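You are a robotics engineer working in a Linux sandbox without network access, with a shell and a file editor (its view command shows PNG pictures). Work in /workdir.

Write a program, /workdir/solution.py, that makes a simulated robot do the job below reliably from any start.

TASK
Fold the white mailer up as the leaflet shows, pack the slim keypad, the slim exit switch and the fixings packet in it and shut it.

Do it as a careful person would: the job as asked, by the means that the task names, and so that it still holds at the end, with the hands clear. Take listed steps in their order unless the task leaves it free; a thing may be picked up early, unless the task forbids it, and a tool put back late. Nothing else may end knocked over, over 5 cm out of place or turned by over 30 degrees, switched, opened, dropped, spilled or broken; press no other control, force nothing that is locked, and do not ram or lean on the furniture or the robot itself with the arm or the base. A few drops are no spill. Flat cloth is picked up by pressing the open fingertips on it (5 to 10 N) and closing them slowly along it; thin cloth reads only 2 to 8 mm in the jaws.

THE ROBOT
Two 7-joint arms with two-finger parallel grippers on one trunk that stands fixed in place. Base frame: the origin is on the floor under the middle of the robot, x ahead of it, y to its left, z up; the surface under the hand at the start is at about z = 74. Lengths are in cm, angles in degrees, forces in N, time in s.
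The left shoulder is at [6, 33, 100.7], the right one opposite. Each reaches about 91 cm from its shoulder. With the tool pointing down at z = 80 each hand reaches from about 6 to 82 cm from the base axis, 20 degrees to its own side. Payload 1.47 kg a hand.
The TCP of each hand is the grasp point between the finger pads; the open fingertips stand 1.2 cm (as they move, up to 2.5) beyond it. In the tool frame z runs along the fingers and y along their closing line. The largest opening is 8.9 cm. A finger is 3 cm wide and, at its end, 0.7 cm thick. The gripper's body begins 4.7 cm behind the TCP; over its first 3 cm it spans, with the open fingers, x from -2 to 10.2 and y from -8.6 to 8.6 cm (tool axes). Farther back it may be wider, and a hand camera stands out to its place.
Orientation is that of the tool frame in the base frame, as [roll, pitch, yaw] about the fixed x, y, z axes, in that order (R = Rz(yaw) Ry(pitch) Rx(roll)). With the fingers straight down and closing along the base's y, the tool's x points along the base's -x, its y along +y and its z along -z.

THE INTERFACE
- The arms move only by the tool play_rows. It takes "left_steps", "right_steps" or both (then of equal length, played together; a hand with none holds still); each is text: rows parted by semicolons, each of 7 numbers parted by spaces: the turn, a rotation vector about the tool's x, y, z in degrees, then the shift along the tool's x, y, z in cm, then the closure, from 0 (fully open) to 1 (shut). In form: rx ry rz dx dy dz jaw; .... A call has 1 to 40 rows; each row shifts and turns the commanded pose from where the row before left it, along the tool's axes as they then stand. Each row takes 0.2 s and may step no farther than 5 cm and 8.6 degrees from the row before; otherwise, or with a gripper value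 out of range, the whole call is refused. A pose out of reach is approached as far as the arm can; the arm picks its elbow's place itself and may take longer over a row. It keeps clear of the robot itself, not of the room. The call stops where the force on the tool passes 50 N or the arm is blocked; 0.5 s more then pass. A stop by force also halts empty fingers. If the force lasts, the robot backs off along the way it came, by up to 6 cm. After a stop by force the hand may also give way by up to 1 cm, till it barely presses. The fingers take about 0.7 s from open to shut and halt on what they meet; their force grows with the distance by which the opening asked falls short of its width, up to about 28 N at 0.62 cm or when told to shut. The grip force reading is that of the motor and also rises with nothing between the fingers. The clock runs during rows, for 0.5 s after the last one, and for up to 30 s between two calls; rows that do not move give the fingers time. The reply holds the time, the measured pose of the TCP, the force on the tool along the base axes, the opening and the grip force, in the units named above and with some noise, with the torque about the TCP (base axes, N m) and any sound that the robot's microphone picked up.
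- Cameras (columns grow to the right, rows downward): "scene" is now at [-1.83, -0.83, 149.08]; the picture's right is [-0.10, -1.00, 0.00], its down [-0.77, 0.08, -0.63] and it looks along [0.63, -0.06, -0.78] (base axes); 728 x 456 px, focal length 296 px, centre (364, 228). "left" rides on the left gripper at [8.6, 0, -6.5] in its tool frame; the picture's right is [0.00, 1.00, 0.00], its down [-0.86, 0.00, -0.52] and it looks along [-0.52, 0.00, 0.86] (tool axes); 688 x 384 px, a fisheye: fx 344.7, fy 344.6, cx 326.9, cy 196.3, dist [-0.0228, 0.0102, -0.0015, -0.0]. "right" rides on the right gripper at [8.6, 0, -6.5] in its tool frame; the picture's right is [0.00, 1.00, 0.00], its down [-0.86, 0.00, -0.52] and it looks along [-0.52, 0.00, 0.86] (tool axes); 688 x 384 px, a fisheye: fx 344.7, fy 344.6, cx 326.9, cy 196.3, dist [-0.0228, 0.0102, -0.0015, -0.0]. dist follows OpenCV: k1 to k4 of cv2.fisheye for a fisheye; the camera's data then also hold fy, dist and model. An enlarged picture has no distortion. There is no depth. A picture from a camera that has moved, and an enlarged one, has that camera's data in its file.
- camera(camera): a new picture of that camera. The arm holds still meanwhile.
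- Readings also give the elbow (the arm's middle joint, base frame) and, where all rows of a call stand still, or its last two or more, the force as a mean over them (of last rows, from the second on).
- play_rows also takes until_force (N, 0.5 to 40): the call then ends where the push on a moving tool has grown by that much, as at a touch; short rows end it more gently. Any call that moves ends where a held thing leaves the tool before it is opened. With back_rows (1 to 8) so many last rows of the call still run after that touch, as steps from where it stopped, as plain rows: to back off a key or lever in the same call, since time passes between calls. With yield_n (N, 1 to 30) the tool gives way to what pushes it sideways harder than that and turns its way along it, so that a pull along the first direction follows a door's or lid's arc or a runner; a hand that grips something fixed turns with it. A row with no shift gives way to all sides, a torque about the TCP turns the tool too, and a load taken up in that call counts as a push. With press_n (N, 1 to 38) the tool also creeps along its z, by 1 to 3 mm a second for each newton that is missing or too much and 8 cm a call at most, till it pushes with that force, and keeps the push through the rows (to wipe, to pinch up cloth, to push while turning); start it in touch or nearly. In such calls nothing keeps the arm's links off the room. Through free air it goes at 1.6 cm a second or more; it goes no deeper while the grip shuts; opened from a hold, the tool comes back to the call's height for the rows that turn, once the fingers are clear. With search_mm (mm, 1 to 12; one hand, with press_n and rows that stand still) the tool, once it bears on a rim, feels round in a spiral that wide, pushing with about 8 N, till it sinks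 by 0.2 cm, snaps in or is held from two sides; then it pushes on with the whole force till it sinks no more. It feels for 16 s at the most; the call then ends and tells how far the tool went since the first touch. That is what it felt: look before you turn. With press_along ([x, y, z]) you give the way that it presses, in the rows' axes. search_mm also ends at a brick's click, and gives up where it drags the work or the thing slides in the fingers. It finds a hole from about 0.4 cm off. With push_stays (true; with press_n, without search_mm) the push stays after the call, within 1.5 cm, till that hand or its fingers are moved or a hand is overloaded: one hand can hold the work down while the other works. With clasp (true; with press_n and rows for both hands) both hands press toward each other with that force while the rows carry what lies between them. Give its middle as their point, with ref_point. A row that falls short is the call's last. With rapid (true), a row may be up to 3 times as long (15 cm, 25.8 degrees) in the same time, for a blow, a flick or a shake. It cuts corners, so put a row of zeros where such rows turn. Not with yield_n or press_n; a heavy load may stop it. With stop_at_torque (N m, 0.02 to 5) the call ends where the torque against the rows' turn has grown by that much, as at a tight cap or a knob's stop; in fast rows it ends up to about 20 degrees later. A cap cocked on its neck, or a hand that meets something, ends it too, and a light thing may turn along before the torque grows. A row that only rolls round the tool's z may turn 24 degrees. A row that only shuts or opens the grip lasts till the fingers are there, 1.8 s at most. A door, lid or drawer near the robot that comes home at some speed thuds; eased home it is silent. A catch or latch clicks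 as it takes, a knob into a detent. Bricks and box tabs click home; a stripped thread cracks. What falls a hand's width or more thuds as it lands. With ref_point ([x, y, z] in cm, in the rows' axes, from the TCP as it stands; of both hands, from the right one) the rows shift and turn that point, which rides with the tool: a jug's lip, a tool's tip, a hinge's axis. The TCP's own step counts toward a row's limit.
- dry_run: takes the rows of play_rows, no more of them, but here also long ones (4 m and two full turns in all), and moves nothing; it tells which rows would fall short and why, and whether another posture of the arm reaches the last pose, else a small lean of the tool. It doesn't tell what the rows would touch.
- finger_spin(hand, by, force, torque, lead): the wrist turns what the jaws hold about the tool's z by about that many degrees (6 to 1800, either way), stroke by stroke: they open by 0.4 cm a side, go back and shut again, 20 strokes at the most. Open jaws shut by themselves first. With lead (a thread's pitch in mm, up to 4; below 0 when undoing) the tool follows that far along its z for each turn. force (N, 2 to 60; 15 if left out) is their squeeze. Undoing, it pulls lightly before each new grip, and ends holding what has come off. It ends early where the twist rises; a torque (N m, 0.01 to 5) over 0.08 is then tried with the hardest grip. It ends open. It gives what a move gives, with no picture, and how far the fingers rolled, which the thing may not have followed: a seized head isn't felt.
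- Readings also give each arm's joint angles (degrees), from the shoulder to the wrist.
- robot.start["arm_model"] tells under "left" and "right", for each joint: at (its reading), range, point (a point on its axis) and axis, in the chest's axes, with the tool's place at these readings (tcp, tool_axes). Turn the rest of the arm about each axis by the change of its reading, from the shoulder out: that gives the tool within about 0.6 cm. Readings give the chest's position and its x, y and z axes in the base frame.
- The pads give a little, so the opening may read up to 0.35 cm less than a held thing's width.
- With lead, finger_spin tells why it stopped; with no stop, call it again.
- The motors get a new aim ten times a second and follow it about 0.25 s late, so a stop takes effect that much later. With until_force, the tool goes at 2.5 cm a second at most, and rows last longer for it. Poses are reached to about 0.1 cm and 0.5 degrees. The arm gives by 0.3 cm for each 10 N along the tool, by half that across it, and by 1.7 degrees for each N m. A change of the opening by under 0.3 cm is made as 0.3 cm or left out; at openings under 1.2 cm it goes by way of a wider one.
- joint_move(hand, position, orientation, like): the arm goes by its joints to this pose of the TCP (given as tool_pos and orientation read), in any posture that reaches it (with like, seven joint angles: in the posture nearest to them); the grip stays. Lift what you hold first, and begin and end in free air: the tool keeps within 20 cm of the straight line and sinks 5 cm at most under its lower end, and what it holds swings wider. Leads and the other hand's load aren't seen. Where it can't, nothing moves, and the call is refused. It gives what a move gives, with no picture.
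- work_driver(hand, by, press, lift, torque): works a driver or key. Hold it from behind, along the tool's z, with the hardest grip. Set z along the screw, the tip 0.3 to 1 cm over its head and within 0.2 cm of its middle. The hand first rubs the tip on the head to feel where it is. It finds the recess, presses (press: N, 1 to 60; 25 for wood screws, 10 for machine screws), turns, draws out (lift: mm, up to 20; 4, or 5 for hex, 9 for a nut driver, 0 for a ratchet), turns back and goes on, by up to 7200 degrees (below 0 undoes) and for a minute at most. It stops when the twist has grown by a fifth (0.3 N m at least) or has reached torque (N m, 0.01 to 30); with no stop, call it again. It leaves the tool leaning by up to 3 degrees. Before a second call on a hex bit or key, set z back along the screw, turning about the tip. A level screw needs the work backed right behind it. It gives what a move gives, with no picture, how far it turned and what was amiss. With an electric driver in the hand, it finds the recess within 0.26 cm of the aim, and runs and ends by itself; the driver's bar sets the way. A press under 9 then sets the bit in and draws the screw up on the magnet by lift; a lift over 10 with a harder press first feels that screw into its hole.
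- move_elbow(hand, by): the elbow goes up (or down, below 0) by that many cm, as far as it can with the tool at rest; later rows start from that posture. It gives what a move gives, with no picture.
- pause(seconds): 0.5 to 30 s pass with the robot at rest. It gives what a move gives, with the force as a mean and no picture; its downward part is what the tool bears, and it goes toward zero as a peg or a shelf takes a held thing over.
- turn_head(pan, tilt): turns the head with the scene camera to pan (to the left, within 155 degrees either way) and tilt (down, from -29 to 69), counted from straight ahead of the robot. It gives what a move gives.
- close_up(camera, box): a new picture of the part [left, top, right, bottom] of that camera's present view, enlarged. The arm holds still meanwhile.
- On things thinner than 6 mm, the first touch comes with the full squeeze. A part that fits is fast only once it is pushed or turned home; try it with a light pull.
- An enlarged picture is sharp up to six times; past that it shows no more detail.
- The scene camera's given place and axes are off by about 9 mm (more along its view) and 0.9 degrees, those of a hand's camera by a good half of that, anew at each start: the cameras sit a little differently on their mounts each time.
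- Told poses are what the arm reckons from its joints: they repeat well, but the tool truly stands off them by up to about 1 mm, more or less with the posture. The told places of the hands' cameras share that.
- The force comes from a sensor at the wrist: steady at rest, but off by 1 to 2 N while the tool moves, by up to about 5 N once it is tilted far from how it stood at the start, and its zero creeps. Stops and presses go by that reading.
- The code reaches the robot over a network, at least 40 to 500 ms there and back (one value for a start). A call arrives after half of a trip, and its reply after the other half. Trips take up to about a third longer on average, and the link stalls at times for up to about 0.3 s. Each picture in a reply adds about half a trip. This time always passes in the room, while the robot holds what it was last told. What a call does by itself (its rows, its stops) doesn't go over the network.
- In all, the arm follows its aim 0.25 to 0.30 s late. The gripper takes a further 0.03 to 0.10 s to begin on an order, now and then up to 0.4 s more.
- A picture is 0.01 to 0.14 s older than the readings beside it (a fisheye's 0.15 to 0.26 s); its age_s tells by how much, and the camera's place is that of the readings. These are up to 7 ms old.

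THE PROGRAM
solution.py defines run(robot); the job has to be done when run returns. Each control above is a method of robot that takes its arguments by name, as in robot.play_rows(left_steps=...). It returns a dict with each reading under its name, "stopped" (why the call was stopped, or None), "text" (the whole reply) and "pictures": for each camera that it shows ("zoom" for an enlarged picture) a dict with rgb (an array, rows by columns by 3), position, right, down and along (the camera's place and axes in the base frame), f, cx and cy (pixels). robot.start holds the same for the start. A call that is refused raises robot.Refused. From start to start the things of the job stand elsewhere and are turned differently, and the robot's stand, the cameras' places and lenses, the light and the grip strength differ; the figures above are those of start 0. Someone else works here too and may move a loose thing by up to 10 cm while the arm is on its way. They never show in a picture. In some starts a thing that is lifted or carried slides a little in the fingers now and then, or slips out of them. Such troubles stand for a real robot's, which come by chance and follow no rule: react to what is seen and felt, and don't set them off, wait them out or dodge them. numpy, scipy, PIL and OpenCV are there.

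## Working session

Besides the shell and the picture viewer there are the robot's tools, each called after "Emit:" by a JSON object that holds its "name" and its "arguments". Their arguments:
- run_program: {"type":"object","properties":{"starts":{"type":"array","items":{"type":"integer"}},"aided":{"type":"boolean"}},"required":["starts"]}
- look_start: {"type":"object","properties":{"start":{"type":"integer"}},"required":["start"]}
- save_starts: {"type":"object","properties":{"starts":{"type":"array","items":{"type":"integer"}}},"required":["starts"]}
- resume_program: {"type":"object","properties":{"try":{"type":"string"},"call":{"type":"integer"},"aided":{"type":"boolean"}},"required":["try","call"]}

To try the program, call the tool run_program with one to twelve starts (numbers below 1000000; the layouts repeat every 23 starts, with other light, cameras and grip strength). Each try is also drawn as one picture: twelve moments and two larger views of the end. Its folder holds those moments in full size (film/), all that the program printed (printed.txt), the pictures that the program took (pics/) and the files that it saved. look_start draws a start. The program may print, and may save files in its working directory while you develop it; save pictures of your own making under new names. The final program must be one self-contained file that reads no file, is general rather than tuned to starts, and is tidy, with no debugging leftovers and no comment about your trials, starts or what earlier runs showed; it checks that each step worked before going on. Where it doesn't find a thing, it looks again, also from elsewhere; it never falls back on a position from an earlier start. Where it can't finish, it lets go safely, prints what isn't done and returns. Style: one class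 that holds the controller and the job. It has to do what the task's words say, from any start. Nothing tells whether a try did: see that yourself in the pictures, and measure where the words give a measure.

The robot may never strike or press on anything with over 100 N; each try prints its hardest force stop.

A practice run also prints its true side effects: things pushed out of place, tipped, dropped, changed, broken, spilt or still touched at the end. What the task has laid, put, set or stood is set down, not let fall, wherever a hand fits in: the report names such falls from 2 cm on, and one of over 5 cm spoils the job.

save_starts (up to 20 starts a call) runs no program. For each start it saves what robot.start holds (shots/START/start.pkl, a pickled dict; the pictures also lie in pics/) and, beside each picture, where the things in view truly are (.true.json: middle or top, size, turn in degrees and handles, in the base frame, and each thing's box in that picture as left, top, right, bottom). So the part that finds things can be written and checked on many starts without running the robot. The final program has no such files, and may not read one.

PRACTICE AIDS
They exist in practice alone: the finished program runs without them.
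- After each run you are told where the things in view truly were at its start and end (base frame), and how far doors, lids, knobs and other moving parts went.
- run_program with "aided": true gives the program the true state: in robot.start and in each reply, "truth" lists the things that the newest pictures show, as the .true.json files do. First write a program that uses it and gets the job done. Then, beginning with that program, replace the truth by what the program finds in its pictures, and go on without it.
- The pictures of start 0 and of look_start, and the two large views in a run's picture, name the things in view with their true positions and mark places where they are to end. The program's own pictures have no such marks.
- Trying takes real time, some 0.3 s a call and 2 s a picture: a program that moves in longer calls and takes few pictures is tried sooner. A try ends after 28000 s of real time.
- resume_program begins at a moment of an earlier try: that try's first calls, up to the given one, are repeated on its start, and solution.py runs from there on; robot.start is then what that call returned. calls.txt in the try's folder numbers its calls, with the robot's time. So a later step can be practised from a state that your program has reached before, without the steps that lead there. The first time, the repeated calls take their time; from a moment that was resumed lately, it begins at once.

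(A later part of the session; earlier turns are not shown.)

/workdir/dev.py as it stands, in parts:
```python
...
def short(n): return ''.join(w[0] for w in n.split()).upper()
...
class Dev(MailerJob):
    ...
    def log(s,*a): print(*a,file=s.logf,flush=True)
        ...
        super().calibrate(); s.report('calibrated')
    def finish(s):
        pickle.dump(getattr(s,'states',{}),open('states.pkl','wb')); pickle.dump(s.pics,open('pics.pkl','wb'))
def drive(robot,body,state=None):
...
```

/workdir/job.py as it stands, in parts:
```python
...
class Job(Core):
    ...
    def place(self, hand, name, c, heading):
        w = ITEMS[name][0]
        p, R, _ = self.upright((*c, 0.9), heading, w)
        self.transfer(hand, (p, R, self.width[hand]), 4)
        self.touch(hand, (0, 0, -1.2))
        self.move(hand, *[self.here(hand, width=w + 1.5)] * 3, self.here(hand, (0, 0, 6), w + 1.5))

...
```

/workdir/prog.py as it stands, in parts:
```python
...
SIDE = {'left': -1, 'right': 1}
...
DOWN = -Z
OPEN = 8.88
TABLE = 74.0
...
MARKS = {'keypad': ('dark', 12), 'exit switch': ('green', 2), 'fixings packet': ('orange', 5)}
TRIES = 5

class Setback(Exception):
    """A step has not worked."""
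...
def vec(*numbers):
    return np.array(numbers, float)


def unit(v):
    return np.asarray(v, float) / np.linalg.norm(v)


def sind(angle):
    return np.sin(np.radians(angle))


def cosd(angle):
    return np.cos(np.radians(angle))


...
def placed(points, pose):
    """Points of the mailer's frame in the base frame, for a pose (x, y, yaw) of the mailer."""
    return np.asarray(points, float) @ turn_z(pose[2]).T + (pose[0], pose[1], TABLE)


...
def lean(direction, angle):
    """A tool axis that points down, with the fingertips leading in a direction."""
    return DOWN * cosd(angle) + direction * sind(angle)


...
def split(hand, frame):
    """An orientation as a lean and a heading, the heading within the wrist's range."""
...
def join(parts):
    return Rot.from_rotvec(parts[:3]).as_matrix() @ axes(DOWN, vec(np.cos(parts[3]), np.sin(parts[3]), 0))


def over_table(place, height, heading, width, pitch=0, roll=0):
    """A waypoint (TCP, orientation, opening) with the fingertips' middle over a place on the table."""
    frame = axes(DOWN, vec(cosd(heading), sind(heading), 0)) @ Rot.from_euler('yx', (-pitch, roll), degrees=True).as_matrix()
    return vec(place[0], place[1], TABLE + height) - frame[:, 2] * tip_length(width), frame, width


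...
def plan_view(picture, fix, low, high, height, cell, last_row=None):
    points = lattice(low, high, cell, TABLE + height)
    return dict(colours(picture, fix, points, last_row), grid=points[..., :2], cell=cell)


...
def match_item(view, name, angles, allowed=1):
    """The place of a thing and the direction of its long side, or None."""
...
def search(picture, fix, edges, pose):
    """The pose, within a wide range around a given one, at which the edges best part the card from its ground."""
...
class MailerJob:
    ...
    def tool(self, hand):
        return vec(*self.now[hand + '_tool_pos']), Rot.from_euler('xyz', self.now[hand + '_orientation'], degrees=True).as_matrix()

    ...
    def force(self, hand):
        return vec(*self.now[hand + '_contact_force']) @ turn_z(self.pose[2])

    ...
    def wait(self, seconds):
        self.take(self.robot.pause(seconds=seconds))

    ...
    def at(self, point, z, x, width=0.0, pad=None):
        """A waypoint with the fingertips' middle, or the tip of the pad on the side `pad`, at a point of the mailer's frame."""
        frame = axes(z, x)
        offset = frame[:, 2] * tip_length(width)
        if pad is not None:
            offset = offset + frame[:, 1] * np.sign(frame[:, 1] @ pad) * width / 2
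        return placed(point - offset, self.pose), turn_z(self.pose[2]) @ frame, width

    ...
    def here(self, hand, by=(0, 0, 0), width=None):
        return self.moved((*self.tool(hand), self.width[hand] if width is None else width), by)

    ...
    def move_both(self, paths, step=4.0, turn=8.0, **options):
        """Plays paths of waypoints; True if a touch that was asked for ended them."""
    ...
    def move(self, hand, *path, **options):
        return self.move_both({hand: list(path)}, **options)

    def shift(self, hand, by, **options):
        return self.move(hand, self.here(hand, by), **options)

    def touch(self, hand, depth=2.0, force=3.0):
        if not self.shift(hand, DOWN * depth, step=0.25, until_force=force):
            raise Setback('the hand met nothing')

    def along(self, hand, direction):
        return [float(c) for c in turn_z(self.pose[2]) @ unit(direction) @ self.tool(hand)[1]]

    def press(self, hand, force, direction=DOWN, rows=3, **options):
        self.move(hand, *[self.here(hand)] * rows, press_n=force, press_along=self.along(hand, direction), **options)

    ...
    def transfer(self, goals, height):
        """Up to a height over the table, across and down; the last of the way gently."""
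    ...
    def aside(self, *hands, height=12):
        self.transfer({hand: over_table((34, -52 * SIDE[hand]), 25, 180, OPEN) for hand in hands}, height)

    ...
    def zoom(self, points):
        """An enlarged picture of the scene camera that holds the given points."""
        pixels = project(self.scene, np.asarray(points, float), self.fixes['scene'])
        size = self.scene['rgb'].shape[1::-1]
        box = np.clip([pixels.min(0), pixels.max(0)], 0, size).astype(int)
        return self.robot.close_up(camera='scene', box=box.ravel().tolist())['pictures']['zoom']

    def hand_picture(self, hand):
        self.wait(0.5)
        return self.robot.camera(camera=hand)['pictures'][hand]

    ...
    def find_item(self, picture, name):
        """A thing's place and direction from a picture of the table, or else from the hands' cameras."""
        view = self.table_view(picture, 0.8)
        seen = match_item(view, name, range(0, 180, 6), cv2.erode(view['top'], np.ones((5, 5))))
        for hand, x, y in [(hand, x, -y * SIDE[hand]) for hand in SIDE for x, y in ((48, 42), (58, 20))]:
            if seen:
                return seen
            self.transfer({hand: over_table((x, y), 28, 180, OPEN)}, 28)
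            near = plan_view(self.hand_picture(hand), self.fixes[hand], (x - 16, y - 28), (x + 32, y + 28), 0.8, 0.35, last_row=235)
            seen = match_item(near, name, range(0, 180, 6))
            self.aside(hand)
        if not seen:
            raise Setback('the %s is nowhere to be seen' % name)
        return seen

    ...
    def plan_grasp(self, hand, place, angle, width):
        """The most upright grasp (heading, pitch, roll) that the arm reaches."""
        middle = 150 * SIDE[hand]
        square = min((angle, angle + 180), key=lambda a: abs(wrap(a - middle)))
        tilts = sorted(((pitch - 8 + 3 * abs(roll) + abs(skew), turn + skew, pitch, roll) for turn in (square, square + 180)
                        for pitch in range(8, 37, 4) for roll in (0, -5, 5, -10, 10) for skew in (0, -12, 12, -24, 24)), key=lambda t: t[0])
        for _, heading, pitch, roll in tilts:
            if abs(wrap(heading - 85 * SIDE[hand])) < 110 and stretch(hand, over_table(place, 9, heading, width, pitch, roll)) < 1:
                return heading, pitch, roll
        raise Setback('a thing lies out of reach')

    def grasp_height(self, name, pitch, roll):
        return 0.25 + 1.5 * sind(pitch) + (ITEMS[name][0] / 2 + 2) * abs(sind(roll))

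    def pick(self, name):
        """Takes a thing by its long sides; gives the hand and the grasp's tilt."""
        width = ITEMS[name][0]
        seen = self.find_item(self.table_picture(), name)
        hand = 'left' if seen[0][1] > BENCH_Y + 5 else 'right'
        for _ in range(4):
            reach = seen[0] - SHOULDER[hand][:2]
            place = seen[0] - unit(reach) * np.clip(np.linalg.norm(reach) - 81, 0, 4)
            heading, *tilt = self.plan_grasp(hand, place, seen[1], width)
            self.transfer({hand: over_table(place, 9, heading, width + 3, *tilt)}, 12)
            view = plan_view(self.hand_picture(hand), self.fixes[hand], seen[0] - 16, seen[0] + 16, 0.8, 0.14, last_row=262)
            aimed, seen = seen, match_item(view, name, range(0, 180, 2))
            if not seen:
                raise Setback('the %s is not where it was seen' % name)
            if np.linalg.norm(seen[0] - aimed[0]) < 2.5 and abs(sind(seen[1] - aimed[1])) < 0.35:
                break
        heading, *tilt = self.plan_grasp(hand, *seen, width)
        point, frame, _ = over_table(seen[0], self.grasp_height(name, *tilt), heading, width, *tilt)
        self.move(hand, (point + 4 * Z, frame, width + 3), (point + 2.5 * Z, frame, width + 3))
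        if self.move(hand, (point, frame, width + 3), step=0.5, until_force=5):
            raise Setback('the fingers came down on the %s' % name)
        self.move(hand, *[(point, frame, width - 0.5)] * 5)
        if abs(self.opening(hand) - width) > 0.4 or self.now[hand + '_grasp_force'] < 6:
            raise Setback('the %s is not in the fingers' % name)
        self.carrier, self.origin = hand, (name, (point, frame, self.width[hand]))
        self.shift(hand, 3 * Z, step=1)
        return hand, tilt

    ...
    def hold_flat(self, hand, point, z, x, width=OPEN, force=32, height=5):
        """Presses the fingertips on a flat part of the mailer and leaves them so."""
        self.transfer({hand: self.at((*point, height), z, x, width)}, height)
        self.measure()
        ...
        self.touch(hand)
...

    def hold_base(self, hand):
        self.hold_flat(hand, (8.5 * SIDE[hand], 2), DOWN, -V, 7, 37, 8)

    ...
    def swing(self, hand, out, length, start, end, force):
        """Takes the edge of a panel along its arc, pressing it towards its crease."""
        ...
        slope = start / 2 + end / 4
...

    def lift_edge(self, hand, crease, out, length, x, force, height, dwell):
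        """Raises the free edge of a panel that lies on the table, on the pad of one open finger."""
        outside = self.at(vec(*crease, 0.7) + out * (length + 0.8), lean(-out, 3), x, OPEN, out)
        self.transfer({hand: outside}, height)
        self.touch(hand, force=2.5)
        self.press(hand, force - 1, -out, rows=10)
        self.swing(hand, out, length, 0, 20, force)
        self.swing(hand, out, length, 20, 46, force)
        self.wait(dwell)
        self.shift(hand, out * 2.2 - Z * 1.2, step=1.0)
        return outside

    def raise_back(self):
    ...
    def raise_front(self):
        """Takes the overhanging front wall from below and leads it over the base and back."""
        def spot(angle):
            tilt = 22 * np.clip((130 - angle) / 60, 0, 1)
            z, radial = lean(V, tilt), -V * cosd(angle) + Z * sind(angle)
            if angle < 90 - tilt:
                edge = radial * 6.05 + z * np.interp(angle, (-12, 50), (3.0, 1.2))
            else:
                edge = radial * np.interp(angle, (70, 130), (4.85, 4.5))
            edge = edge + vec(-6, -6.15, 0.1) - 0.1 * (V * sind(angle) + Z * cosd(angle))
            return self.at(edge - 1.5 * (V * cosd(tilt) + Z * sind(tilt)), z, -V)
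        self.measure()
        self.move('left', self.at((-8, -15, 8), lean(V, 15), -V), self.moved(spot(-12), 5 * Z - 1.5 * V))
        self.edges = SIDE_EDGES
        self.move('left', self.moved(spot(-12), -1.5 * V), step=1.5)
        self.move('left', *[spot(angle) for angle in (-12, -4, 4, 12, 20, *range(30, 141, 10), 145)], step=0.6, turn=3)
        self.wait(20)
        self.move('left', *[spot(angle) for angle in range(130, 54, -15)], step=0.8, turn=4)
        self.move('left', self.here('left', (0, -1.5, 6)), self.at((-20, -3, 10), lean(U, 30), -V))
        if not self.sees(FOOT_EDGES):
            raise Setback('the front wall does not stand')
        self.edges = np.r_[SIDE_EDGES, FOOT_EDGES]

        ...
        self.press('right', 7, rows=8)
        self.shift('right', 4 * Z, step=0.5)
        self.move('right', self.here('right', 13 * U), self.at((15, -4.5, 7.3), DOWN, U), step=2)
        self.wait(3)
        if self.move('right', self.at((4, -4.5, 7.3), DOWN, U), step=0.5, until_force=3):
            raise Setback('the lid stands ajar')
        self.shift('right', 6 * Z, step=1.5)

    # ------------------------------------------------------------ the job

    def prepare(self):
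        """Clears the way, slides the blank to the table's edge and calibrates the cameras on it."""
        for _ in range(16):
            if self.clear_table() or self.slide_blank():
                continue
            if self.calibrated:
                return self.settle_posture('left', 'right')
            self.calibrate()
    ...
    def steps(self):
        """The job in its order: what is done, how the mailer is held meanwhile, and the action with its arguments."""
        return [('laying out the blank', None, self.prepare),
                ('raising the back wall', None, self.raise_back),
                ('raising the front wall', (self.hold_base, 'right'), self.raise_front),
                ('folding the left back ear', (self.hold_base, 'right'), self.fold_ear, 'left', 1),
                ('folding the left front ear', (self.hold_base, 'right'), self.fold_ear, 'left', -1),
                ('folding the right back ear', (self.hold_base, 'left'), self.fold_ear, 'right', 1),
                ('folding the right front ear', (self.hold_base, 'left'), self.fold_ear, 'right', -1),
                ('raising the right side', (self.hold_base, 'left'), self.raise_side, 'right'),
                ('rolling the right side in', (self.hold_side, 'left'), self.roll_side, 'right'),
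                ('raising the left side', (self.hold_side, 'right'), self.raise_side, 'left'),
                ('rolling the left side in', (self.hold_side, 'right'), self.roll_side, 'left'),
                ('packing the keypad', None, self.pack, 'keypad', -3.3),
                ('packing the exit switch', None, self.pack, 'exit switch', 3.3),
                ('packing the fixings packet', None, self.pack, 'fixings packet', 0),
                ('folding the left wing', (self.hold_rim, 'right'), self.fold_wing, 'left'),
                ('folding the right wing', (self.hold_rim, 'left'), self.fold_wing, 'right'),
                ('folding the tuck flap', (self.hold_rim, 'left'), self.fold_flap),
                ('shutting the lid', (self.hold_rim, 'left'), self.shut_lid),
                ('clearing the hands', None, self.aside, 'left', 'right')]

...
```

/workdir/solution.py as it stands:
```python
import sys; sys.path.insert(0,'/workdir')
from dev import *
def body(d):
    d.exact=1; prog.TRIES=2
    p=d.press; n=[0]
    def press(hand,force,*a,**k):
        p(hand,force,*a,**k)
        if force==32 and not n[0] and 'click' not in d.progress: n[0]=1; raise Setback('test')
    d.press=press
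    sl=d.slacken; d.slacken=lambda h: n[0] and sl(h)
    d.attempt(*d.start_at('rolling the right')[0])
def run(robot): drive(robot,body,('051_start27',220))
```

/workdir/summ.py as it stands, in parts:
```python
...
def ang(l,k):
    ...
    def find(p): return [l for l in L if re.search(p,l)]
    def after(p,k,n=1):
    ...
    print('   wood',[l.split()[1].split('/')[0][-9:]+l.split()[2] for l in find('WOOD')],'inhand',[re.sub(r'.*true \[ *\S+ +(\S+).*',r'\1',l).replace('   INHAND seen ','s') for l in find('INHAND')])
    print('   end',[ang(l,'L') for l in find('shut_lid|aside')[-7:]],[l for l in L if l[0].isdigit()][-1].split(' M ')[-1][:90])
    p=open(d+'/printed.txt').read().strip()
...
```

```bash
cd /workdir && python - <<'E'
s=open('prog.py').read()
def rep(old,new):
    global s
    assert s.count(old)==1,(s.count(old),old)
    s=s.replace(old,new)
rep("TRIES = 5","TRIES = 6")
rep("over_table((34, -52 * SIDE[hand]), 25, 180, OPEN)","over_table((45, -52 * SIDE[hand]), 26, 180, OPEN)")
rep('''        seen = match_item(view, name, range(0, 180, 6), cv2.erode(view['top'], np.ones((5, 5))))
''','''        allowed, eye = cv2.erode(view['top'], np.ones((5, 5))), vec(*picture['position'])
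        for hand in SIDE:
            sight = self.tool(hand)[0] - eye
            allowed *= np.linalg.norm(eye[:2] + sight[:2] * (TABLE - eye[2]) / sight[2] - view['grid'], axis=-1) > 15
        seen = match_item(view, name, range(0, 180, 6), allowed)
''')
rep('''        """The most upright grasp (heading, pitch, roll) that the arm reaches."""''','''        """The most upright grasp (heading, pitch, roll) that the arm reaches, or None."""''')
rep("for skew in (0, -12, 12, -24, 24))","for skew in (0, -12, 12))")
rep('''                return heading, pitch, roll
        raise Setback('a thing lies out of reach')
''','''                return heading, pitch, roll
        return None

    def draw_near(self, hand, place):
        """Slides a thing that lies too far off towards the robot, under the fingertips; gives its new place."""
        self.transfer({hand: over_table(place, 4, 180, 1.5, 42)}, 8)
        self.touch(hand, 3.4)
        point, *rest = self.here(hand)
        self.move(hand, *[self.here(hand)] * 2, (point - (10, 0, 0), *rest), step=0.8, press_n=6, press_along=self.along(hand, DOWN))
        self.shift(hand, 4 * Z)
        return place - (10, 0)
''')
a=s.index("        for _ in range(4):\n            reach = seen[0]"); b=s.index("        point, frame, _ = over_table(seen[0], self.grasp_height")
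s=s[:a]+'''        steady = False
        for _ in range(7):
            grasp = self.plan_grasp(hand, *seen, width)
            if not grasp:
                seen, steady = (self.draw_near(hand, seen[0]), seen[1]), False
                continue
            heading, *tilt = grasp
            if steady:
                break
            self.transfer({hand: over_table(seen[0], 9, heading, width + 3, *tilt)}, 12)
            view = plan_view(self.hand_picture(hand), self.fixes[hand], seen[0] - 16, seen[0] + 16, 0.8, 0.14, last_row=262)
            aimed, seen = seen, match_item(view, name, range(0, 180, 2))
            if not seen:
                raise Setback('the %s is not where it was seen' % name)
            steady = np.linalg.norm(seen[0] - aimed[0]) < 2.5 and abs(sind(seen[1] - aimed[1])) < 0.35
        else:
            raise Setback('the hand does not get to the %s' % name)
'''+s[b:]
rep('''    def hold_base(self, hand):
''','''    def hold_middle(self, hand):
        self.hold_flat(hand, (6.5 * SIDE[hand], 2), DOWN, -V, OPEN, 37, 8)

    def hold_base(self, hand):
''')
rep("('raising the front wall', (self.hold_base, 'right')","('raising the front wall', (self.hold_middle, 'right')")
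rep("z, radial = lean(V, tilt), -V * cosd(angle) + Z * sind(angle)","z, radial = unit(lean(V, tilt) + 0.36 * U), -V * cosd(angle) + Z * sind(angle)")
rep("edge = edge + vec(-6, -6.15, 0.1)","edge = edge + vec(-3, -6.15, 0.1)")
rep("*range(30, 141, 10), 145)], step=0.6","*range(30, 131, 10), 135)], step=0.6")
rep("for angle in range(130, 54, -15)], step=0.8","for angle in range(115, 54, -15)], step=0.8")
rep("self.move('left', self.here('left', (0, -1.5, 6)), self.at((-20, -3, 10), lean(U, 30), -V))","self.move('left', self.here('left', (-2, -1.5, 6)), self.at((-20, -3, 10), lean(U, 30), -V))")
rep('''        self.transfer({hand: outside}, height)
        self.touch(hand, force=2.5)
        self.press(hand, force - 1, -out, rows=10)
        self.swing(hand, out, length, 0, 20, force)
        self.swing(hand, out, length, 20, 46, force)
        self.wait(dwell)
        self.shift(hand, out * 2.2 - Z * 1.2, step=1.0)
        return outside
''','''        for _ in range(4):
            self.transfer({hand: outside}, height)
            self.touch(hand, force=2.5)
            self.press(hand, force - 1, -out, rows=10)
            self.swing(hand, out, length, 0, 20, force)
            self.swing(hand, out, length, 20, 46, force)
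            self.wait(dwell)
            if self.force(hand) @ out > 2.5:
                self.shift(hand, out * 2.2 - Z * 1.2, step=1.0)
                return outside
        raise Setback('the edge keeps slipping off the finger')
''')
rep("('clearing the hands', None, self.aside, 'left', 'right')]","('clearing the hands', None, self.clear_hands)]")
rep('''    # ------------------------------------------------------------ the job
''','''    def clear_hands(self):
        self.move_both({hand: [self.here(hand, 8 * Z), self.here(hand, 8 * Z + 14 * side * U)] for hand, side in SIDE.items()})

    # ------------------------------------------------------------ the job
''')
open('prog.py','w').write(s)
d=open('dev.py').read()
d=d.replace('''    def finish(s):
''','''    def clear_hands(s):
        super().clear_hands(); s.exact=1
        for pts in ([(u,v,z) for u in (-11,11) for v in (-7,7) for z in (0,7)],[(u,v,z) for u in (-4,4) for v in (-7,3) for z in (3,7)]):
            s.zoom(placed(pts,s.pose)); s.log('   END',' '.join('%s=%.1f'%(short(m),x['now']) for m,x in sorted(s.fresh.items()) if 'now' in x))
    def finish(s):
''')
open('dev.py','w').write(d)
E
cp drv.py solution.py; cat solution.py; python -c "import prog"; python - <<'E'
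import re
s=open('/workdir/summ.py').read()
s=s.replace("find('roll_side:.* %s\\\\['%h)","find('(roll|curl)_side:.* %s\\\\['%h)")
s=s.replace("""    print('   end',[ang(l,'L') for l in find('shut_lid|aside')[-7:]],[l for l in L if l[0].isdigit()][-1].split(' M ')[-1][:90])""",
"""    fm=[tuple(map(float,re.search(r' M (\\S+) (\\S+) (\\S+)',l).groups())) for l in find('raise_front.* M \\\\d')]
    if fm: print('   frontslip %.1f %.1f'%(fm[-1][0]-fm[0][0],fm[-1][2]-fm[0][2]),'lifts',len(find('lift_edge/wait')),'curl',after('curl_side/wait',['RWT','LWT']),'slack',len(find('slacken')),'drags',len(find('roll_side/press')),'near',len(find('draw_near/touch')),'held',[ang(l,'FW')+'/'+ang(l,'BW') for l in find('hold_side/press')[:1]],'END',[x.strip()[4:] for x in find('END')[-1:]])""")
open('/workdir/summ.py','w').write(s)
E
```

```text
import sys; sys.path.insert(0,'/workdir')
from dev import *
def run(robot): drive(robot,lambda d:d.run())
```

Emit:
{"name": "run_program", "arguments": {"starts": [25,27,37,42,28,40], "aided": true}}

```text
start 25: the program ran to its end; ended at 1376 s after 514 calls; force stops 0; side effects: none; picture: runs/058_start25/film.png
truly, at the start (base frame, cm): white mailer middle [69.4, 21.3, 74.1], turned 83.0 degrees; slim keypad middle [61.7, 49.1, 74.8], turned 101.0 degrees; white mailer inside top [69.0, 21.4, 74.3], turned 83.0 degrees; slim exit switch middle [79.6, -13.9, 74.8], turned 72.0 degrees; fixings packet middle [53.3, -27.4, 74.8], turned -59.0 degrees; white mailer tuck flap middle [42.6, 24.4, 74.1], turned to -0.0 degrees (shut 90.0, open 0.0); white mailer left lid wing middle [49.8, 12.0, 74.1], turned to 0.0 degrees (shut 90.0, open 0.0); white mailer lid middle [51.2, 23.4, 74.1], turned to -0.0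 degrees (shut 90.0, open 0.0); white mailer left back ear middle [58.9, 9.7, 74.1], turned to 0.0 degrees (shut 90.0, open 0.0); white mailer left inner wall middle [67.1, 1.3, 74.1], turned to 0.0 degrees (shut 90.0, open 0.0); white mailer right lid wing middle [52.4, 34.8, 74.1], turned to 0.0 degrees (shut 90.0, open 0.0); white mailer left wall top middle [67.4, 4.6, 74.1], turned to 0.0 degrees (shut 90.0, open 0.0); white mailer back wall middle [60.2, 22.4, 74.1], turned to -0.0 degrees (shut 90.0, open 0.0); white mailer left outer wall middle [67.8, 8.0, 74.1], turned to 0.0 degrees (shut 90.0, open 0.0); white mailer right back ear middle [61.8, 35.0, 74.1], turned to 0.0 degrees (shut 90.0, open 0.0)
truly, at the end (base frame, cm): white mailer middle [43.8, -7.7, 74.1], turned -89.0 degrees; slim keypad middle [43.2, -1.5, 75.1], turned 91.0 degrees; white mailer right wall top middle [44.0, -17.8, 80.3], turned to 89.1 degrees (shut 90.0, open 0.0); white mailer right lid wing middle [44.0, -17.0, 77.8], turned to 89.0 degrees (shut 90.0, open 0.0); white mailer right outer wall middle [44.0, -18.1, 77.2], turned to 89.5 degrees (shut 90.0, open 0.0); white mailer right inner wall middle [44.0, -17.4, 77.3], turned to 90.2 degrees (shut 90.0, open 0.0); white mailer right back ear middle [47.4, -17.7, 77.0], turned to 89.6 degrees (shut 90.0, open 0.0); white mailer lid middle [43.8, -7.7, 80.0], turned to 90.7 degrees (shut 90.0, open 0.0); white mailer left wall top middle [43.6, 2.3, 80.2], turned to 91.5 degrees (shut 90.0, open 0.0); white mailer front wall middle [37.6, -7.9, 77.2], turned to 89.1 degrees (shut 90.0, open 0.0); white mailer tuck flap middle [37.9, -7.9, 77.1], turned to 88.9 degrees (shut 90.0, open 0.0); white mailer left outer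 wall middle [43.6, 2.6, 77.2], turned to 89.6 degrees (shut 90.0, open 0.0); white mailer back wall middle [49.9, -7.6, 77.2], turned to 91.2 degrees (shut 90.0, open 0.0); white mailer left lid wing middle [43.6, 1.5, 77.8], turned to 89.0 degrees (shut 90.0, open 0.0)
truly, parts that move: white mailer tuck flap turns from 90 (shut) to 0 (open) degrees: -0 at the start, -55 to 139.5 on the way, 88.9 at the end; white mailer left lid wing turns from 90 (shut) to 0 (open) degrees: 0 at the start, 0 to 148.7 on the way, 89 at the end; white mailer lid turns from 90 (shut) to 0 (open) degrees: -0 at the start, -57.6 to 91 on the way, 90.7 at the end; white mailer left back ear turns from 90 (shut) to 0 (open) degrees: 0 at the start, -4.7 to 140.3 on the way, 89.6 at the end; white mailer left inner wall turns from 90 (shut) to 0 (open) degrees: 0 at the start, 0 to 108.5 on the way, 87.8 at the end; white mailer right lid wing turns from 90 (shut) to 0 (open) degrees: 0 at the start, -1.5 to 151.8 on the way, 89 at the end; white mailer left wall top turns from 90 (shut) to 0 (open) degrees: 0 at the start, -0.1 to 98.9 on the way, 91.5 at the end; white mailer back wall turns from 90 (shut) to 0 (open) degrees: -0 at the start, -0 to 128.2 on the way, 91.2 at the end
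Setback in raising the front wall: a pose is out of reach.
Setback in raising the front wall: a pose is out of reach.
Setback in packing the exit switch: the exit switch is not in the fingers.
While drawing back: a pose is out of reach.
The mailer is folded, packed and shut.

start 27: the program ran to its end; ended at 1109 s after 457 calls; force stops 0; side effects: none; picture: runs/058_start27/film.png
truly, at the start (base frame, cm): white mailer middle [52.4, -5.8, 74.1], turned -53.0 degrees; slim keypad middle [65.2, 32.7, 74.8], turned -139.0 degrees; white mailer inside top [52.7, -5.6, 74.3], turned -53.0 degrees; slim exit switch middle [53.7, -42.8, 74.8], turned 80.0 degrees; fixings packet middle [68.8, -33.7, 74.8], turned -17.0 degrees; white mailer left inner wall middle [40.3, 10.2, 74.1], turned to 0.0 degrees (shut 90.0, open 0.0); white mailer left wall top middle [42.3, 7.6, 74.1], turned to 0.0 degrees (shut 90.0, open 0.0); white mailer left back ear middle [52.0, 9.8, 74.1], turned to 0.0 degrees (shut 90.0, open 0.0); white mailer left outer wall middle [44.3, 4.9, 74.1], turned to 0.0 degrees (shut 90.0, open 0.0); white mailer left lid wing middle [60.1, 14.4, 74.1], turned to 0.0 degrees (shut 90.0, open 0.0); white mailer left front ear middle [37.5, -1.1, 74.1], turned to -0.0 degrees (shut 90.0, open 0.0); white mailer right front ear middle [52.8, -21.5, 74.1], turned to -0.0 degrees (shut 90.0, open 0.0); white mailer back wall middle [59.8, -0.3, 74.1], turned to -0.0 degrees (shut 90.0, open 0.0); white mailer front wall middle [45.1, -11.4, 74.1], turned to 0.0 degrees (shut 90.0, open 0.0); white mailer lid middle [67.0, 5.2, 74.1], turned to -0.0 degrees (shut 90.0, open 0.0); white mailer right outer wall middle [60.5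, -16.5, 74.1], turned to 0.0 degrees (shut 90.0, open 0.0)
truly, at the end (base frame, cm): white mailer middle [43.7, -7.7, 74.1], turned -88.0 degrees; slim keypad middle [43.0, -2.1, 75.1], turned 95.0 degrees; white mailer right wall top middle [44.0, -17.7, 80.2], turned to 92.9 degrees (shut 90.0, open 0.0); white mailer right lid wing middle [44.0, -17.0, 77.8], turned to 89.0 degrees (shut 90.0, open 0.0); white mailer right outer wall middle [44.0, -18.1, 77.2], turned to 89.6 degrees (shut 90.0, open 0.0); white mailer right inner wall middle [44.0, -17.4, 77.2], turned to 86.4 degrees (shut 90.0, open 0.0); white mailer right back ear middle [47.4, -17.6, 77.0], turned to 89.6 degrees (shut 90.0, open 0.0); white mailer lid middle [43.7, -7.7, 80.1], turned to 90.5 degrees (shut 90.0, open 0.0); white mailer left wall top middle [43.3, 2.3, 80.2], turned to 92.8 degrees (shut 90.0, open 0.0); white mailer tuck flap middle [37.8, -7.9, 77.2], turned to 89.2 degrees (shut 90.0, open 0.0); white mailer front wall middle [37.5, -7.9, 77.2], turned to 89.1 degrees (shut 90.0, open 0.0); white mailer left outer wall middle [43.3, 2.6, 77.2], turned to 89.6 degrees (shut 90.0, open 0.0); white mailer back wall middle [49.8, -7.5, 77.2], turned to 91.2 degrees (shut 90.0, open 0.0); white mailer left lid wing middle [43.4, 1.5, 77.8], turned to 89.0 degrees (shut 90.0, open 0.0); white mailer left inner wall middle [43.4, 1.9, 77.2], turned to 86.5 degrees (shut 90.0, open 0.0)
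truly, parts that move: white mailer left inner wall turns from 90 (shut) to 0 (open) degrees: 0 at the start, 0 to 108.6 on the way, 86.5 at the end; white mailer left wall top turns from 90 (shut) to 0 (open) degrees: 0 at the start, -0.1 to 99.1 on the way, 92.8 at the end; white mailer left back ear turns from 90 (shut) to 0 (open) degrees: 0 at the start, -4.9 to 143.1 on the way, 89.6 at the end; white mailer left outer wall turns from 90 (shut) to 0 (open) degrees: 0 at the start, -6.7 to 90.4 on the way, 89.6 at the end; white mailer left lid wing turns from 90 (shut) to 0 (open) degrees: 0 at the start, 0 to 151.7 on the way, 89 at the end; white mailer left front ear turns from 90 (shut) to 0 (open) degrees: -0 at the start, -0 to 145.2 on the way, 89.5 at the end; white mailer right front ear turns from 90 (shut) to 0 (open) degrees: -0 at the start, -0 to 144.6 on the way, 89.5 at the end; white mailer back wall turns from 90 (shut) to 0 (open) degrees: -0 at the start, -0 to 127.9 on the way, 91.2 at the end
Setback in raising the front wall: a pose is out of reach.
Setback in packing the keypad: a pose is out of reach.
While drawing back: a pose is out of reach.
While drawing back: a pose is out of reach.
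Setback in packing the keypad: the thing has slipped from the fingers.
The mailer is folded, packed and shut.

start 37: the program ran to its end; ended at 329 s after 169 calls; force stops 0; side effects: none; picture: runs/058_start37/film.png
truly, at the start (base frame, cm): white mailer middle [55.3, -2.8, 74.1], turned -114.0 degrees; slim keypad middle [55.0, 27.3, 74.8], turned -140.0 degrees; white mailer inside top [55.7, -3.0, 74.3], turned -114.0 degrees; slim exit switch middle [45.3, -37.6, 74.8], turned -140.0 degrees; fixings packet middle [87.2, -21.6, 74.8], turned 126.0 degrees; white mailer right back ear middle [58.3, -18.2, 74.1], turned to 0.0 degrees (shut 90.0, open 0.0); white mailer right inner wall middle [47.0, -21.1, 74.1], turned to 0.0 degrees (shut 90.0, open 0.0); white mailer right wall top middle [48.4, -18.1, 74.1], turned to 0.0 degrees (shut 90.0, open 0.0); white mailer left front ear middle [52.3, 12.5, 74.1], turned to -0.0 degrees (shut 90.0, open 0.0); white mailer right outer wall middle [49.8, -15.0, 74.1], turned to 0.0 degrees (shut 90.0, open 0.0); white mailer right lid wing middle [67.3, -20.9, 74.1], turned to 0.0 degrees (shut 90.0, open 0.0); white mailer front wall middle [47.0, 1.0, 74.1], turned to 0.0 degrees (shut 90.0, open 0.0); white mailer left outer wall middle [60.9, 9.4, 74.1], turned to 0.0 degrees (shut 90.0, open 0.0); white mailer left wall top middle [62.3, 12.5, 74.1], turned to 0.0 degrees (shut 90.0, open 0.0); white mailer right front ear middle [41.8, -10.7, 74.1], turned to -0.0 degrees (shut 90.0, open 0.0); white mailer left inner wall middle [63.7, 15.5, 74.1], turned to 0.0 degrees (shut 90.0, open 0.0)
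truly, at the end (base frame, cm): white mailer middle [48.5, 5.0, 74.1], turned -130.0 degrees; slim keypad middle [54.3, 28.4, 74.8], turned -136.0 degrees; white mailer inside top [48.8, 4.7, 74.3], turned -130.0 degrees; slim exit switch middle [55.3, -40.2, 74.8], turned -90.0 degrees; fixings packet middle [67.8, -21.6, 74.8], turned 125.0 degrees; white mailer left front ear middle [49.7, 20.6, 74.1], turned to 0.0 degrees (shut 90.0, open 0.0); white mailer left inner wall middle [61.4, 20.5, 74.1], turned to -0.0 degrees (shut 90.0, open 0.0)
truly, parts that move: white mailer right back ear turns from 90 (shut) to 0 (open) degrees: 0 at the start, 0 to 0 on the way, 0 at the end; white mailer right inner wall turns from 90 (shut) to 0 (open) degrees: 0 at the start, 0 to 0 on the way, 0 at the end; white mailer right wall top turns from 90 (shut) to 0 (open) degrees: 0 at the start, 0 to 0 on the way, 0 at the end; white mailer left front ear turns from 90 (shut) to 0 (open) degrees: -0 at the start, -0 to -0 on the way, 0 at the end; white mailer right outer wall turns from 90 (shut) to 0 (open) degrees: 0 at the start, 0 to 0 on the way, 0 at the end; white mailer right lid wing turns from 90 (shut) to 0 (open) degrees: 0 at the start, 0 to 0 on the way, 0 at the end; white mailer front wall turns from 90 (shut) to 0 (open) degrees: 0 at the start, 0 to 0 on the way, 0 at the end; white mailer left outer wall turns from 90 (shut) to 0 (open) degrees: 0 at the start, 0 to 0 on the way, 0 at the end
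Setback in laying out the blank: the fingers came down on the fixings packet.
Setback in laying out the blank: the fingers came down on the fixings packet.
Setback in laying out the blank: the fingers came down on the fixings packet.
Setback in laying out the blank: the fingers came down on the fixings packet.
Setback in laying out the blank: the fingers came down on the fixings packet.
Setback in laying out the blank: the fingers came down on the fixings packet.
Not done: laying out the blank, raising the back wall, raising the front wall, folding the left back ear, folding the left front ear, folding the right back ear, folding the right front ear, raising the right side, rolling the right side in, raising the left side, rolling the left side in, packing the keypad, packing the exit switch, packing the fixings packet, folding the left wing, folding the right wing, folding the tuck flap, shutting the lid, clearing the hands.

start 42: the program ran to its end; ended at 1198 s after 474 calls; force stops 0; side effects: none; picture: runs/058_start42/film.png
truly, at the start (base frame, cm): white mailer middle [59.2, 21.8, 74.1], turned -175.0 degrees; slim keypad middle [71.5, 46.5, 74.8], turned 103.0 degrees; white mailer inside top [59.3, 21.4, 74.3], turned -175.0 degrees; slim exit switch middle [65.2, -23.3, 74.8], turned -98.0 degrees; fixings packet middle [50.9, -35.5, 74.8], turned 1.0 degrees; white mailer right lid wing middle [49.3, 2.6, 74.1], turned to 0.0 degrees (shut 90.0, open 0.0); white mailer tuck flap middle [61.4, -5.0, 74.1], turned to -0.0 degrees (shut 90.0, open 0.0); white mailer right wall top middle [42.5, 20.5, 74.1], turned to 0.0 degrees (shut 90.0, open 0.0); white mailer right inner wall middle [39.2, 20.2, 74.1], turned to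 0.0 degrees (shut 90.0, open 0.0); white mailer right outer wall middle [45.9, 20.8, 74.1], turned to 0.0 degrees (shut 90.0, open 0.0); white mailer lid middle [60.7, 3.7, 74.1], turned to -0.0 degrees (shut 90.0, open 0.0); white mailer right back ear middle [47.3, 11.8, 74.1], turned to 0.0 degrees (shut 90.0, open 0.0); white mailer right front ear middle [45.8, 29.8, 74.1], turned to -0.0 degrees (shut 90.0, open 0.0); white mailer back wall middle [60.0, 12.7, 74.1], turned to -0.0 degrees (shut 90.0, open 0.0); white mailer front wall middle [58.5, 31.0, 74.1], turned to 0.0 degrees (shut 90.0, open 0.0); white mailer left lid wing middle [72.1, 4.5, 74.1], turned to 0.0 degrees (shut 90.0, open 0.0)
truly, at the end (base frame, cm): white mailer middle [43.8, -6.5, 74.1], turned -93.0 degrees; slim keypad middle [43.9, -0.5, 75.1], turned 86.0 degrees; white mailer right wall top middle [43.2, -16.5, 80.3], turned to 83.6 degrees (shut 90.0, open 0.0); white mailer right lid wing middle [43.3, -15.7, 77.8], turned to 89.6 degrees (shut 90.0, open 0.0); white mailer right outer wall middle [43.2, -16.8, 77.2], turned to 89.6 degrees (shut 90.0, open 0.0); white mailer right inner wall middle [43.3, -16.1, 77.3], turned to 95.7 degrees (shut 90.0, open 0.0); white mailer right back ear middle [46.6, -16.7, 77.0], turned to 89.6 degrees (shut 90.0, open 0.0); white mailer lid middle [43.8, -6.5, 80.0], turned to 90.7 degrees (shut 90.0, open 0.0); white mailer front wall middle [37.6, -6.1, 77.2], turned to 89.1 degrees (shut 90.0, open 0.0); white mailer tuck flap middle [37.9, -6.1, 77.1], turned to 88.9 degrees (shut 90.0, open 0.0); white mailer left wall top middle [44.4, 3.5, 80.2], turned to 91.6 degrees (shut 90.0, open 0.0); white mailer back wall middle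 [49.9, -6.8, 77.2], turned to 91.2 degrees (shut 90.0, open 0.0); white mailer left outer wall middle [44.4, 3.9, 77.2], turned to 89.6 degrees (shut 90.0, open 0.0); white mailer left lid wing middle [44.4, 2.7, 77.8], turned to 89.0 degrees (shut 90.0, open 0.0); white mailer left inner wall middle [44.4, 3.1, 77.2], turned to 87.8 degrees (shut 90.0, open 0.0)
truly, parts that move: white mailer right lid wing turns from 90 (shut) to 0 (open) degrees: 0 at the start, -1.5 to 153.2 on the way, 89.6 at the end; white mailer tuck flap turns from 90 (shut) to 0 (open) degrees: -0 at the start, -53.9 to 138.5 on the way, 88.9 at the end; white mailer right wall top turns from 90 (shut) to 0 (open) degrees: 0 at the start, -0.1 to 88.6 on the way, 83.6 at the end; white mailer right inner wall turns from 90 (shut) to 0 (open) degrees: 0 at the start, 0 to 109.2 on the way, 95.7 at the end; white mailer right outer wall turns from 90 (shut) to 0 (open) degrees: 0 at the start, 0 to 90.5 on the way, 89.6 at the end; white mailer lid turns from 90 (shut) to 0 (open) degrees: -0 at the start, -55.8 to 91 on the way, 90.7 at the end; white mailer right back ear turns from 90 (shut) to 0 (open) degrees: 0 at the start, -1.2 to 142 on the way, 89.6 at the end; white mailer right front ear turns from 90 (shut) to 0 (open) degrees: -0 at the start, -0 to 143.7 on the way, 89.5 at the end
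Setback in packing the keypad: the thing has slipped from the fingers.
Setback in packing the exit switch: the exit switch is not in the fingers.
The mailer is folded, packed and shut.

start 28: the program ran to its end; ended at 1316 s after 556 calls; force stops 0; side effects: none; picture: runs/058_start28/film.png
truly, at the start (base frame, cm): white mailer middle [50.2, 2.5, 74.1], turned -69.0 degrees; slim keypad middle [52.2, 30.3, 74.8], turned 30.0 degrees; white mailer inside top [50.5, 2.6, 74.3], turned -69.0 degrees; slim exit switch middle [80.6, -24.2, 74.8], turned 37.0 degrees; fixings packet middle [65.4, -24.8, 74.8], turned -4.0 degrees; white mailer left wall top middle [44.1, 18.1, 74.1], turned to 0.0 degrees (shut 90.0, open 0.0); white mailer left inner wall middle [42.9, 21.2, 74.1], turned to 0.0 degrees (shut 90.0, open 0.0); white mailer left back ear middle [54.1, 17.6, 74.1], turned to 0.0 degrees (shut 90.0, open 0.0); white mailer left outer wall middle [45.4, 15.0, 74.1], turned to 0.0 degrees (shut 90.0, open 0.0); white mailer left lid wing middle [63.2, 19.7, 74.1], turned to 0.0 degrees (shut 90.0, open 0.0); white mailer left front ear middle [37.1, 11.1, 74.1], turned to -0.0 degrees (shut 90.0, open 0.0); white mailer back wall middle [58.8, 5.8, 74.1], turned to -0.0 degrees (shut 90.0, open 0.0); white mailer right front ear middle [46.3, -12.7, 74.1], turned to -0.0 degrees (shut 90.0, open 0.0); white mailer lid middle [67.2, 9.0, 74.1], turned to -0.0 degrees (shut 90.0, open 0.0); white mailer front wall middle [41.6, -0.8, 74.1], turned to 0.0 degrees (shut 90.0, open 0.0); white mailer right wall top middle [56.2, -13.2, 74.1], turned to 0.0 degrees (shut 90.0, open 0.0)
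truly, at the end (base frame, cm): white mailer middle [55.7, 0.1, 74.1], turned -131.0 degrees; slim keypad middle [58.7, 5.2, 75.1], turned -130.0 degrees; white mailer inside top [56.0, -0.1, 74.3], turned -131.0 degrees; slim exit switch middle [50.5, -3.5, 75.1], turned 49.0 degrees; fixings packet middle [55.3, 0.8, 75.1], turned 50.0 degrees; white mailer right lid wing middle [55.1, -11.6, 86.7], turned to 87.6 degrees (shut 90.0, open 0.0)
truly, parts that move: white mailer left wall top turns from 90 (shut) to 0 (open) degrees: 0 at the start, -0.1 to 99 on the way, 91.1 at the end; white mailer left inner wall turns from 90 (shut) to 0 (open) degrees: 0 at the start, 0 to 108.5 on the way, 88.2 at the end; white mailer left back ear turns from 90 (shut) to 0 (open) degrees: 0 at the start, -4.8 to 141.4 on the way, 89.5 at the end; white mailer left outer wall turns from 90 (shut) to 0 (open) degrees: 0 at the start, -5.3 to 90.5 on the way, 89.5 at the end; white mailer left lid wing turns from 90 (shut) to 0 (open) degrees: 0 at the start, 0 to 150.9 on the way, 88.2 at the end; white mailer left front ear turns from 90 (shut) to 0 (open) degrees: -0 at the start, -0 to 145.3 on the way, 89.5 at the end; white mailer back wall turns from 90 (shut) to 0 (open) degrees: -0 at the start, -0 to 127.8 on the way, 90.3 at the end; white mailer right front ear turns from 90 (shut) to 0 (open) degrees: -0 at the start, -0 to 144.5 on the way, 89.5 at the end
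Setback in packing the exit switch: the thing has slipped from the fingers.
Setback in packing the fixings packet: the fixings packet does not go in.
Setback in folding the tuck flap: a pose is out of reach.
While drawing back: a pose is out of reach.
While drawing back: a pose is out of reach.
Setback in folding the tuck flap: the hand has missed the rim.
Setback in folding the tuck flap: a pose is out of reach.
While drawing back: a pose is out of reach.
While drawing back: a pose is out of reach.
Setback in folding the tuck flap: a pose is out of reach.
While drawing back: a pose is out of reach.
While drawing back: a pose is out of reach.
Setback in folding the tuck flap: a pose is out of reach.
While drawing back: a pose is out of reach.
While drawing back: a pose is out of reach.
Setback in folding the tuck flap: a pose is out of reach.
While drawing back: a pose is out of reach.
While drawing back: a pose is out of reach.
Not done: folding the tuck flap, shutting the lid, clearing the hands.

start 40: the program ran to its end; ended at 1069 s after 406 calls; force stops 0; side effects: none; picture: runs/058_start40/film.png
truly, at the start (base frame, cm): white mailer middle [47.4, 4.5, 74.1], turned -79.0 degrees; slim keypad middle [57.8, 43.3, 74.8], turned 155.0 degrees; white mailer inside top [47.8, 4.5, 74.3], turned -79.0 degrees; slim exit switch middle [51.4, -23.8, 74.8], turned -44.0 degrees; fixings packet middle [79.6, -8.2, 74.8], turned 61.0 degrees; white mailer left wall top middle [44.3, 21.0, 74.1], turned to 0.0 degrees (shut 90.0, open 0.0); white mailer right front ear middle [40.9, -9.7, 74.1], turned to -0.0 degrees (shut 90.0, open 0.0); white mailer left outer wall middle [44.9, 17.6, 74.1], turned to 0.0 degrees (shut 90.0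, open 0.0); white mailer left inner wall middle [43.7, 24.2, 74.1], turned to 0.0 degrees (shut 90.0, open 0.0); white mailer left back ear middle [54.0, 18.7, 74.1], turned to 0.0 degrees (shut 90.0, open 0.0); white mailer right outer wall middle [49.9, -8.7, 74.1], turned to 0.0 degrees (shut 90.0, open 0.0); white mailer right wall top middle [50.5, -12.0, 74.1], turned to 0.0 degrees (shut 90.0, open 0.0); white mailer right inner wall middle [51.2, -15.3, 74.1], turned to 0.0 degrees (shut 90.0, open 0.0); white mailer left front ear middle [36.1, 15.3, 74.1], turned to -0.0 degrees (shut 90.0, open 0.0); white mailer left lid wing middle [63.3, 19.1, 74.1], turned to 0.0 degrees (shut 90.0, open 0.0); white mailer right back ear middle [58.7, -6.4, 74.1], turned to 0.0 degrees (shut 90.0, open 0.0)
truly, at the end (base frame, cm): white mailer middle [45.2, -9.6, 74.1], turned -85.0 degrees; slim keypad middle [57.8, 43.3, 74.8], turned 155.0 degrees; white mailer inside top [45.6, -9.6, 74.3], turned -85.0 degrees; slim exit switch middle [54.6, -40.4, 74.8], turned 90.0 degrees; fixings packet middle [71.3, -40.4, 74.8], turned 90.0 degrees; white mailer right wall top middle [46.4, -23.6, 79.4], turned to 26.9 degrees (shut 90.0, open 0.0); white mailer right lid wing middle [54.7, -20.3, 86.1], turned to 0.0 degrees (shut 90.0, open 0.0); white mailer right inner wall middle [46.2, -21.1, 81.2], turned to 69.8 degrees (shut 90.0, open 0.0); white mailer right outer wall middle [46.3, -21.8, 76.6], turned to 52.8 degrees (shut 90.0, open 0.0); white mailer right front ear middle [41.9, -20.2, 77.7], turned to 85.0 degrees (shut 90.0, open 0.0); white mailer right back ear middle [50.1, -19.5, 77.5], turned to 83.4 degrees (shut 90.0, open 0.0); white mailer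 tuck flap middle [55.3, -8.7, 94.5], turned to -2.0 degrees (shut 90.0, open 0.0)
truly, parts that move: white mailer left wall top turns from 90 (shut) to 0 (open) degrees: 0 at the start, -0.1 to 1.6 on the way, 0.1 at the end; white mailer right front ear turns from 90 (shut) to 0 (open) degrees: -0 at the start, -0 to 144.1 on the way, 85 at the end; white mailer left outer wall turns from 90 (shut) to 0 (open) degrees: 0 at the start, -5.8 to 3.1 on the way, 0 at the end; white mailer left inner wall turns from 90 (shut) to 0 (open) degrees: 0 at the start, 0 to 2.8 on the way, 0.1 at the end; white mailer left back ear turns from 90 (shut) to 0 (open) degrees: 0 at the start, -4.7 to 141.8 on the way, 83.5 at the end; white mailer right outer wall turns from 90 (shut) to 0 (open) degrees: 0 at the start, 0 to 93.1 on the way, 52.8 at the end; white mailer right wall top turns from 90 (shut) to 0 (open) degrees: 0 at the start, 0 to 73.2 on the way, 26.9 at the end; white mailer right inner wall turns from 90 (shut) to 0 (open) degrees: 0 at the start, 0 to 119.3 on the way, 69.8 at the end
Setback in rolling the right side in: the tabs have not clicked home.
Setback in rolling the right side in: the side has not rolled in.
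Setback in rolling the right side in: the side does not give way.
Setback in rolling the right side in: the side does not give way.
Setback in rolling the right side in: the side has not rolled in.
Setback in rolling the right side in: the side has not rolled in.
Not done: rolling the right side in, raising the left side, rolling the left side in, packing the keypad, packing the exit switch, packing the fixings packet, folding the left wing, folding the right wing, folding the tuck flap, shutting the lid, clearing the hands.
```

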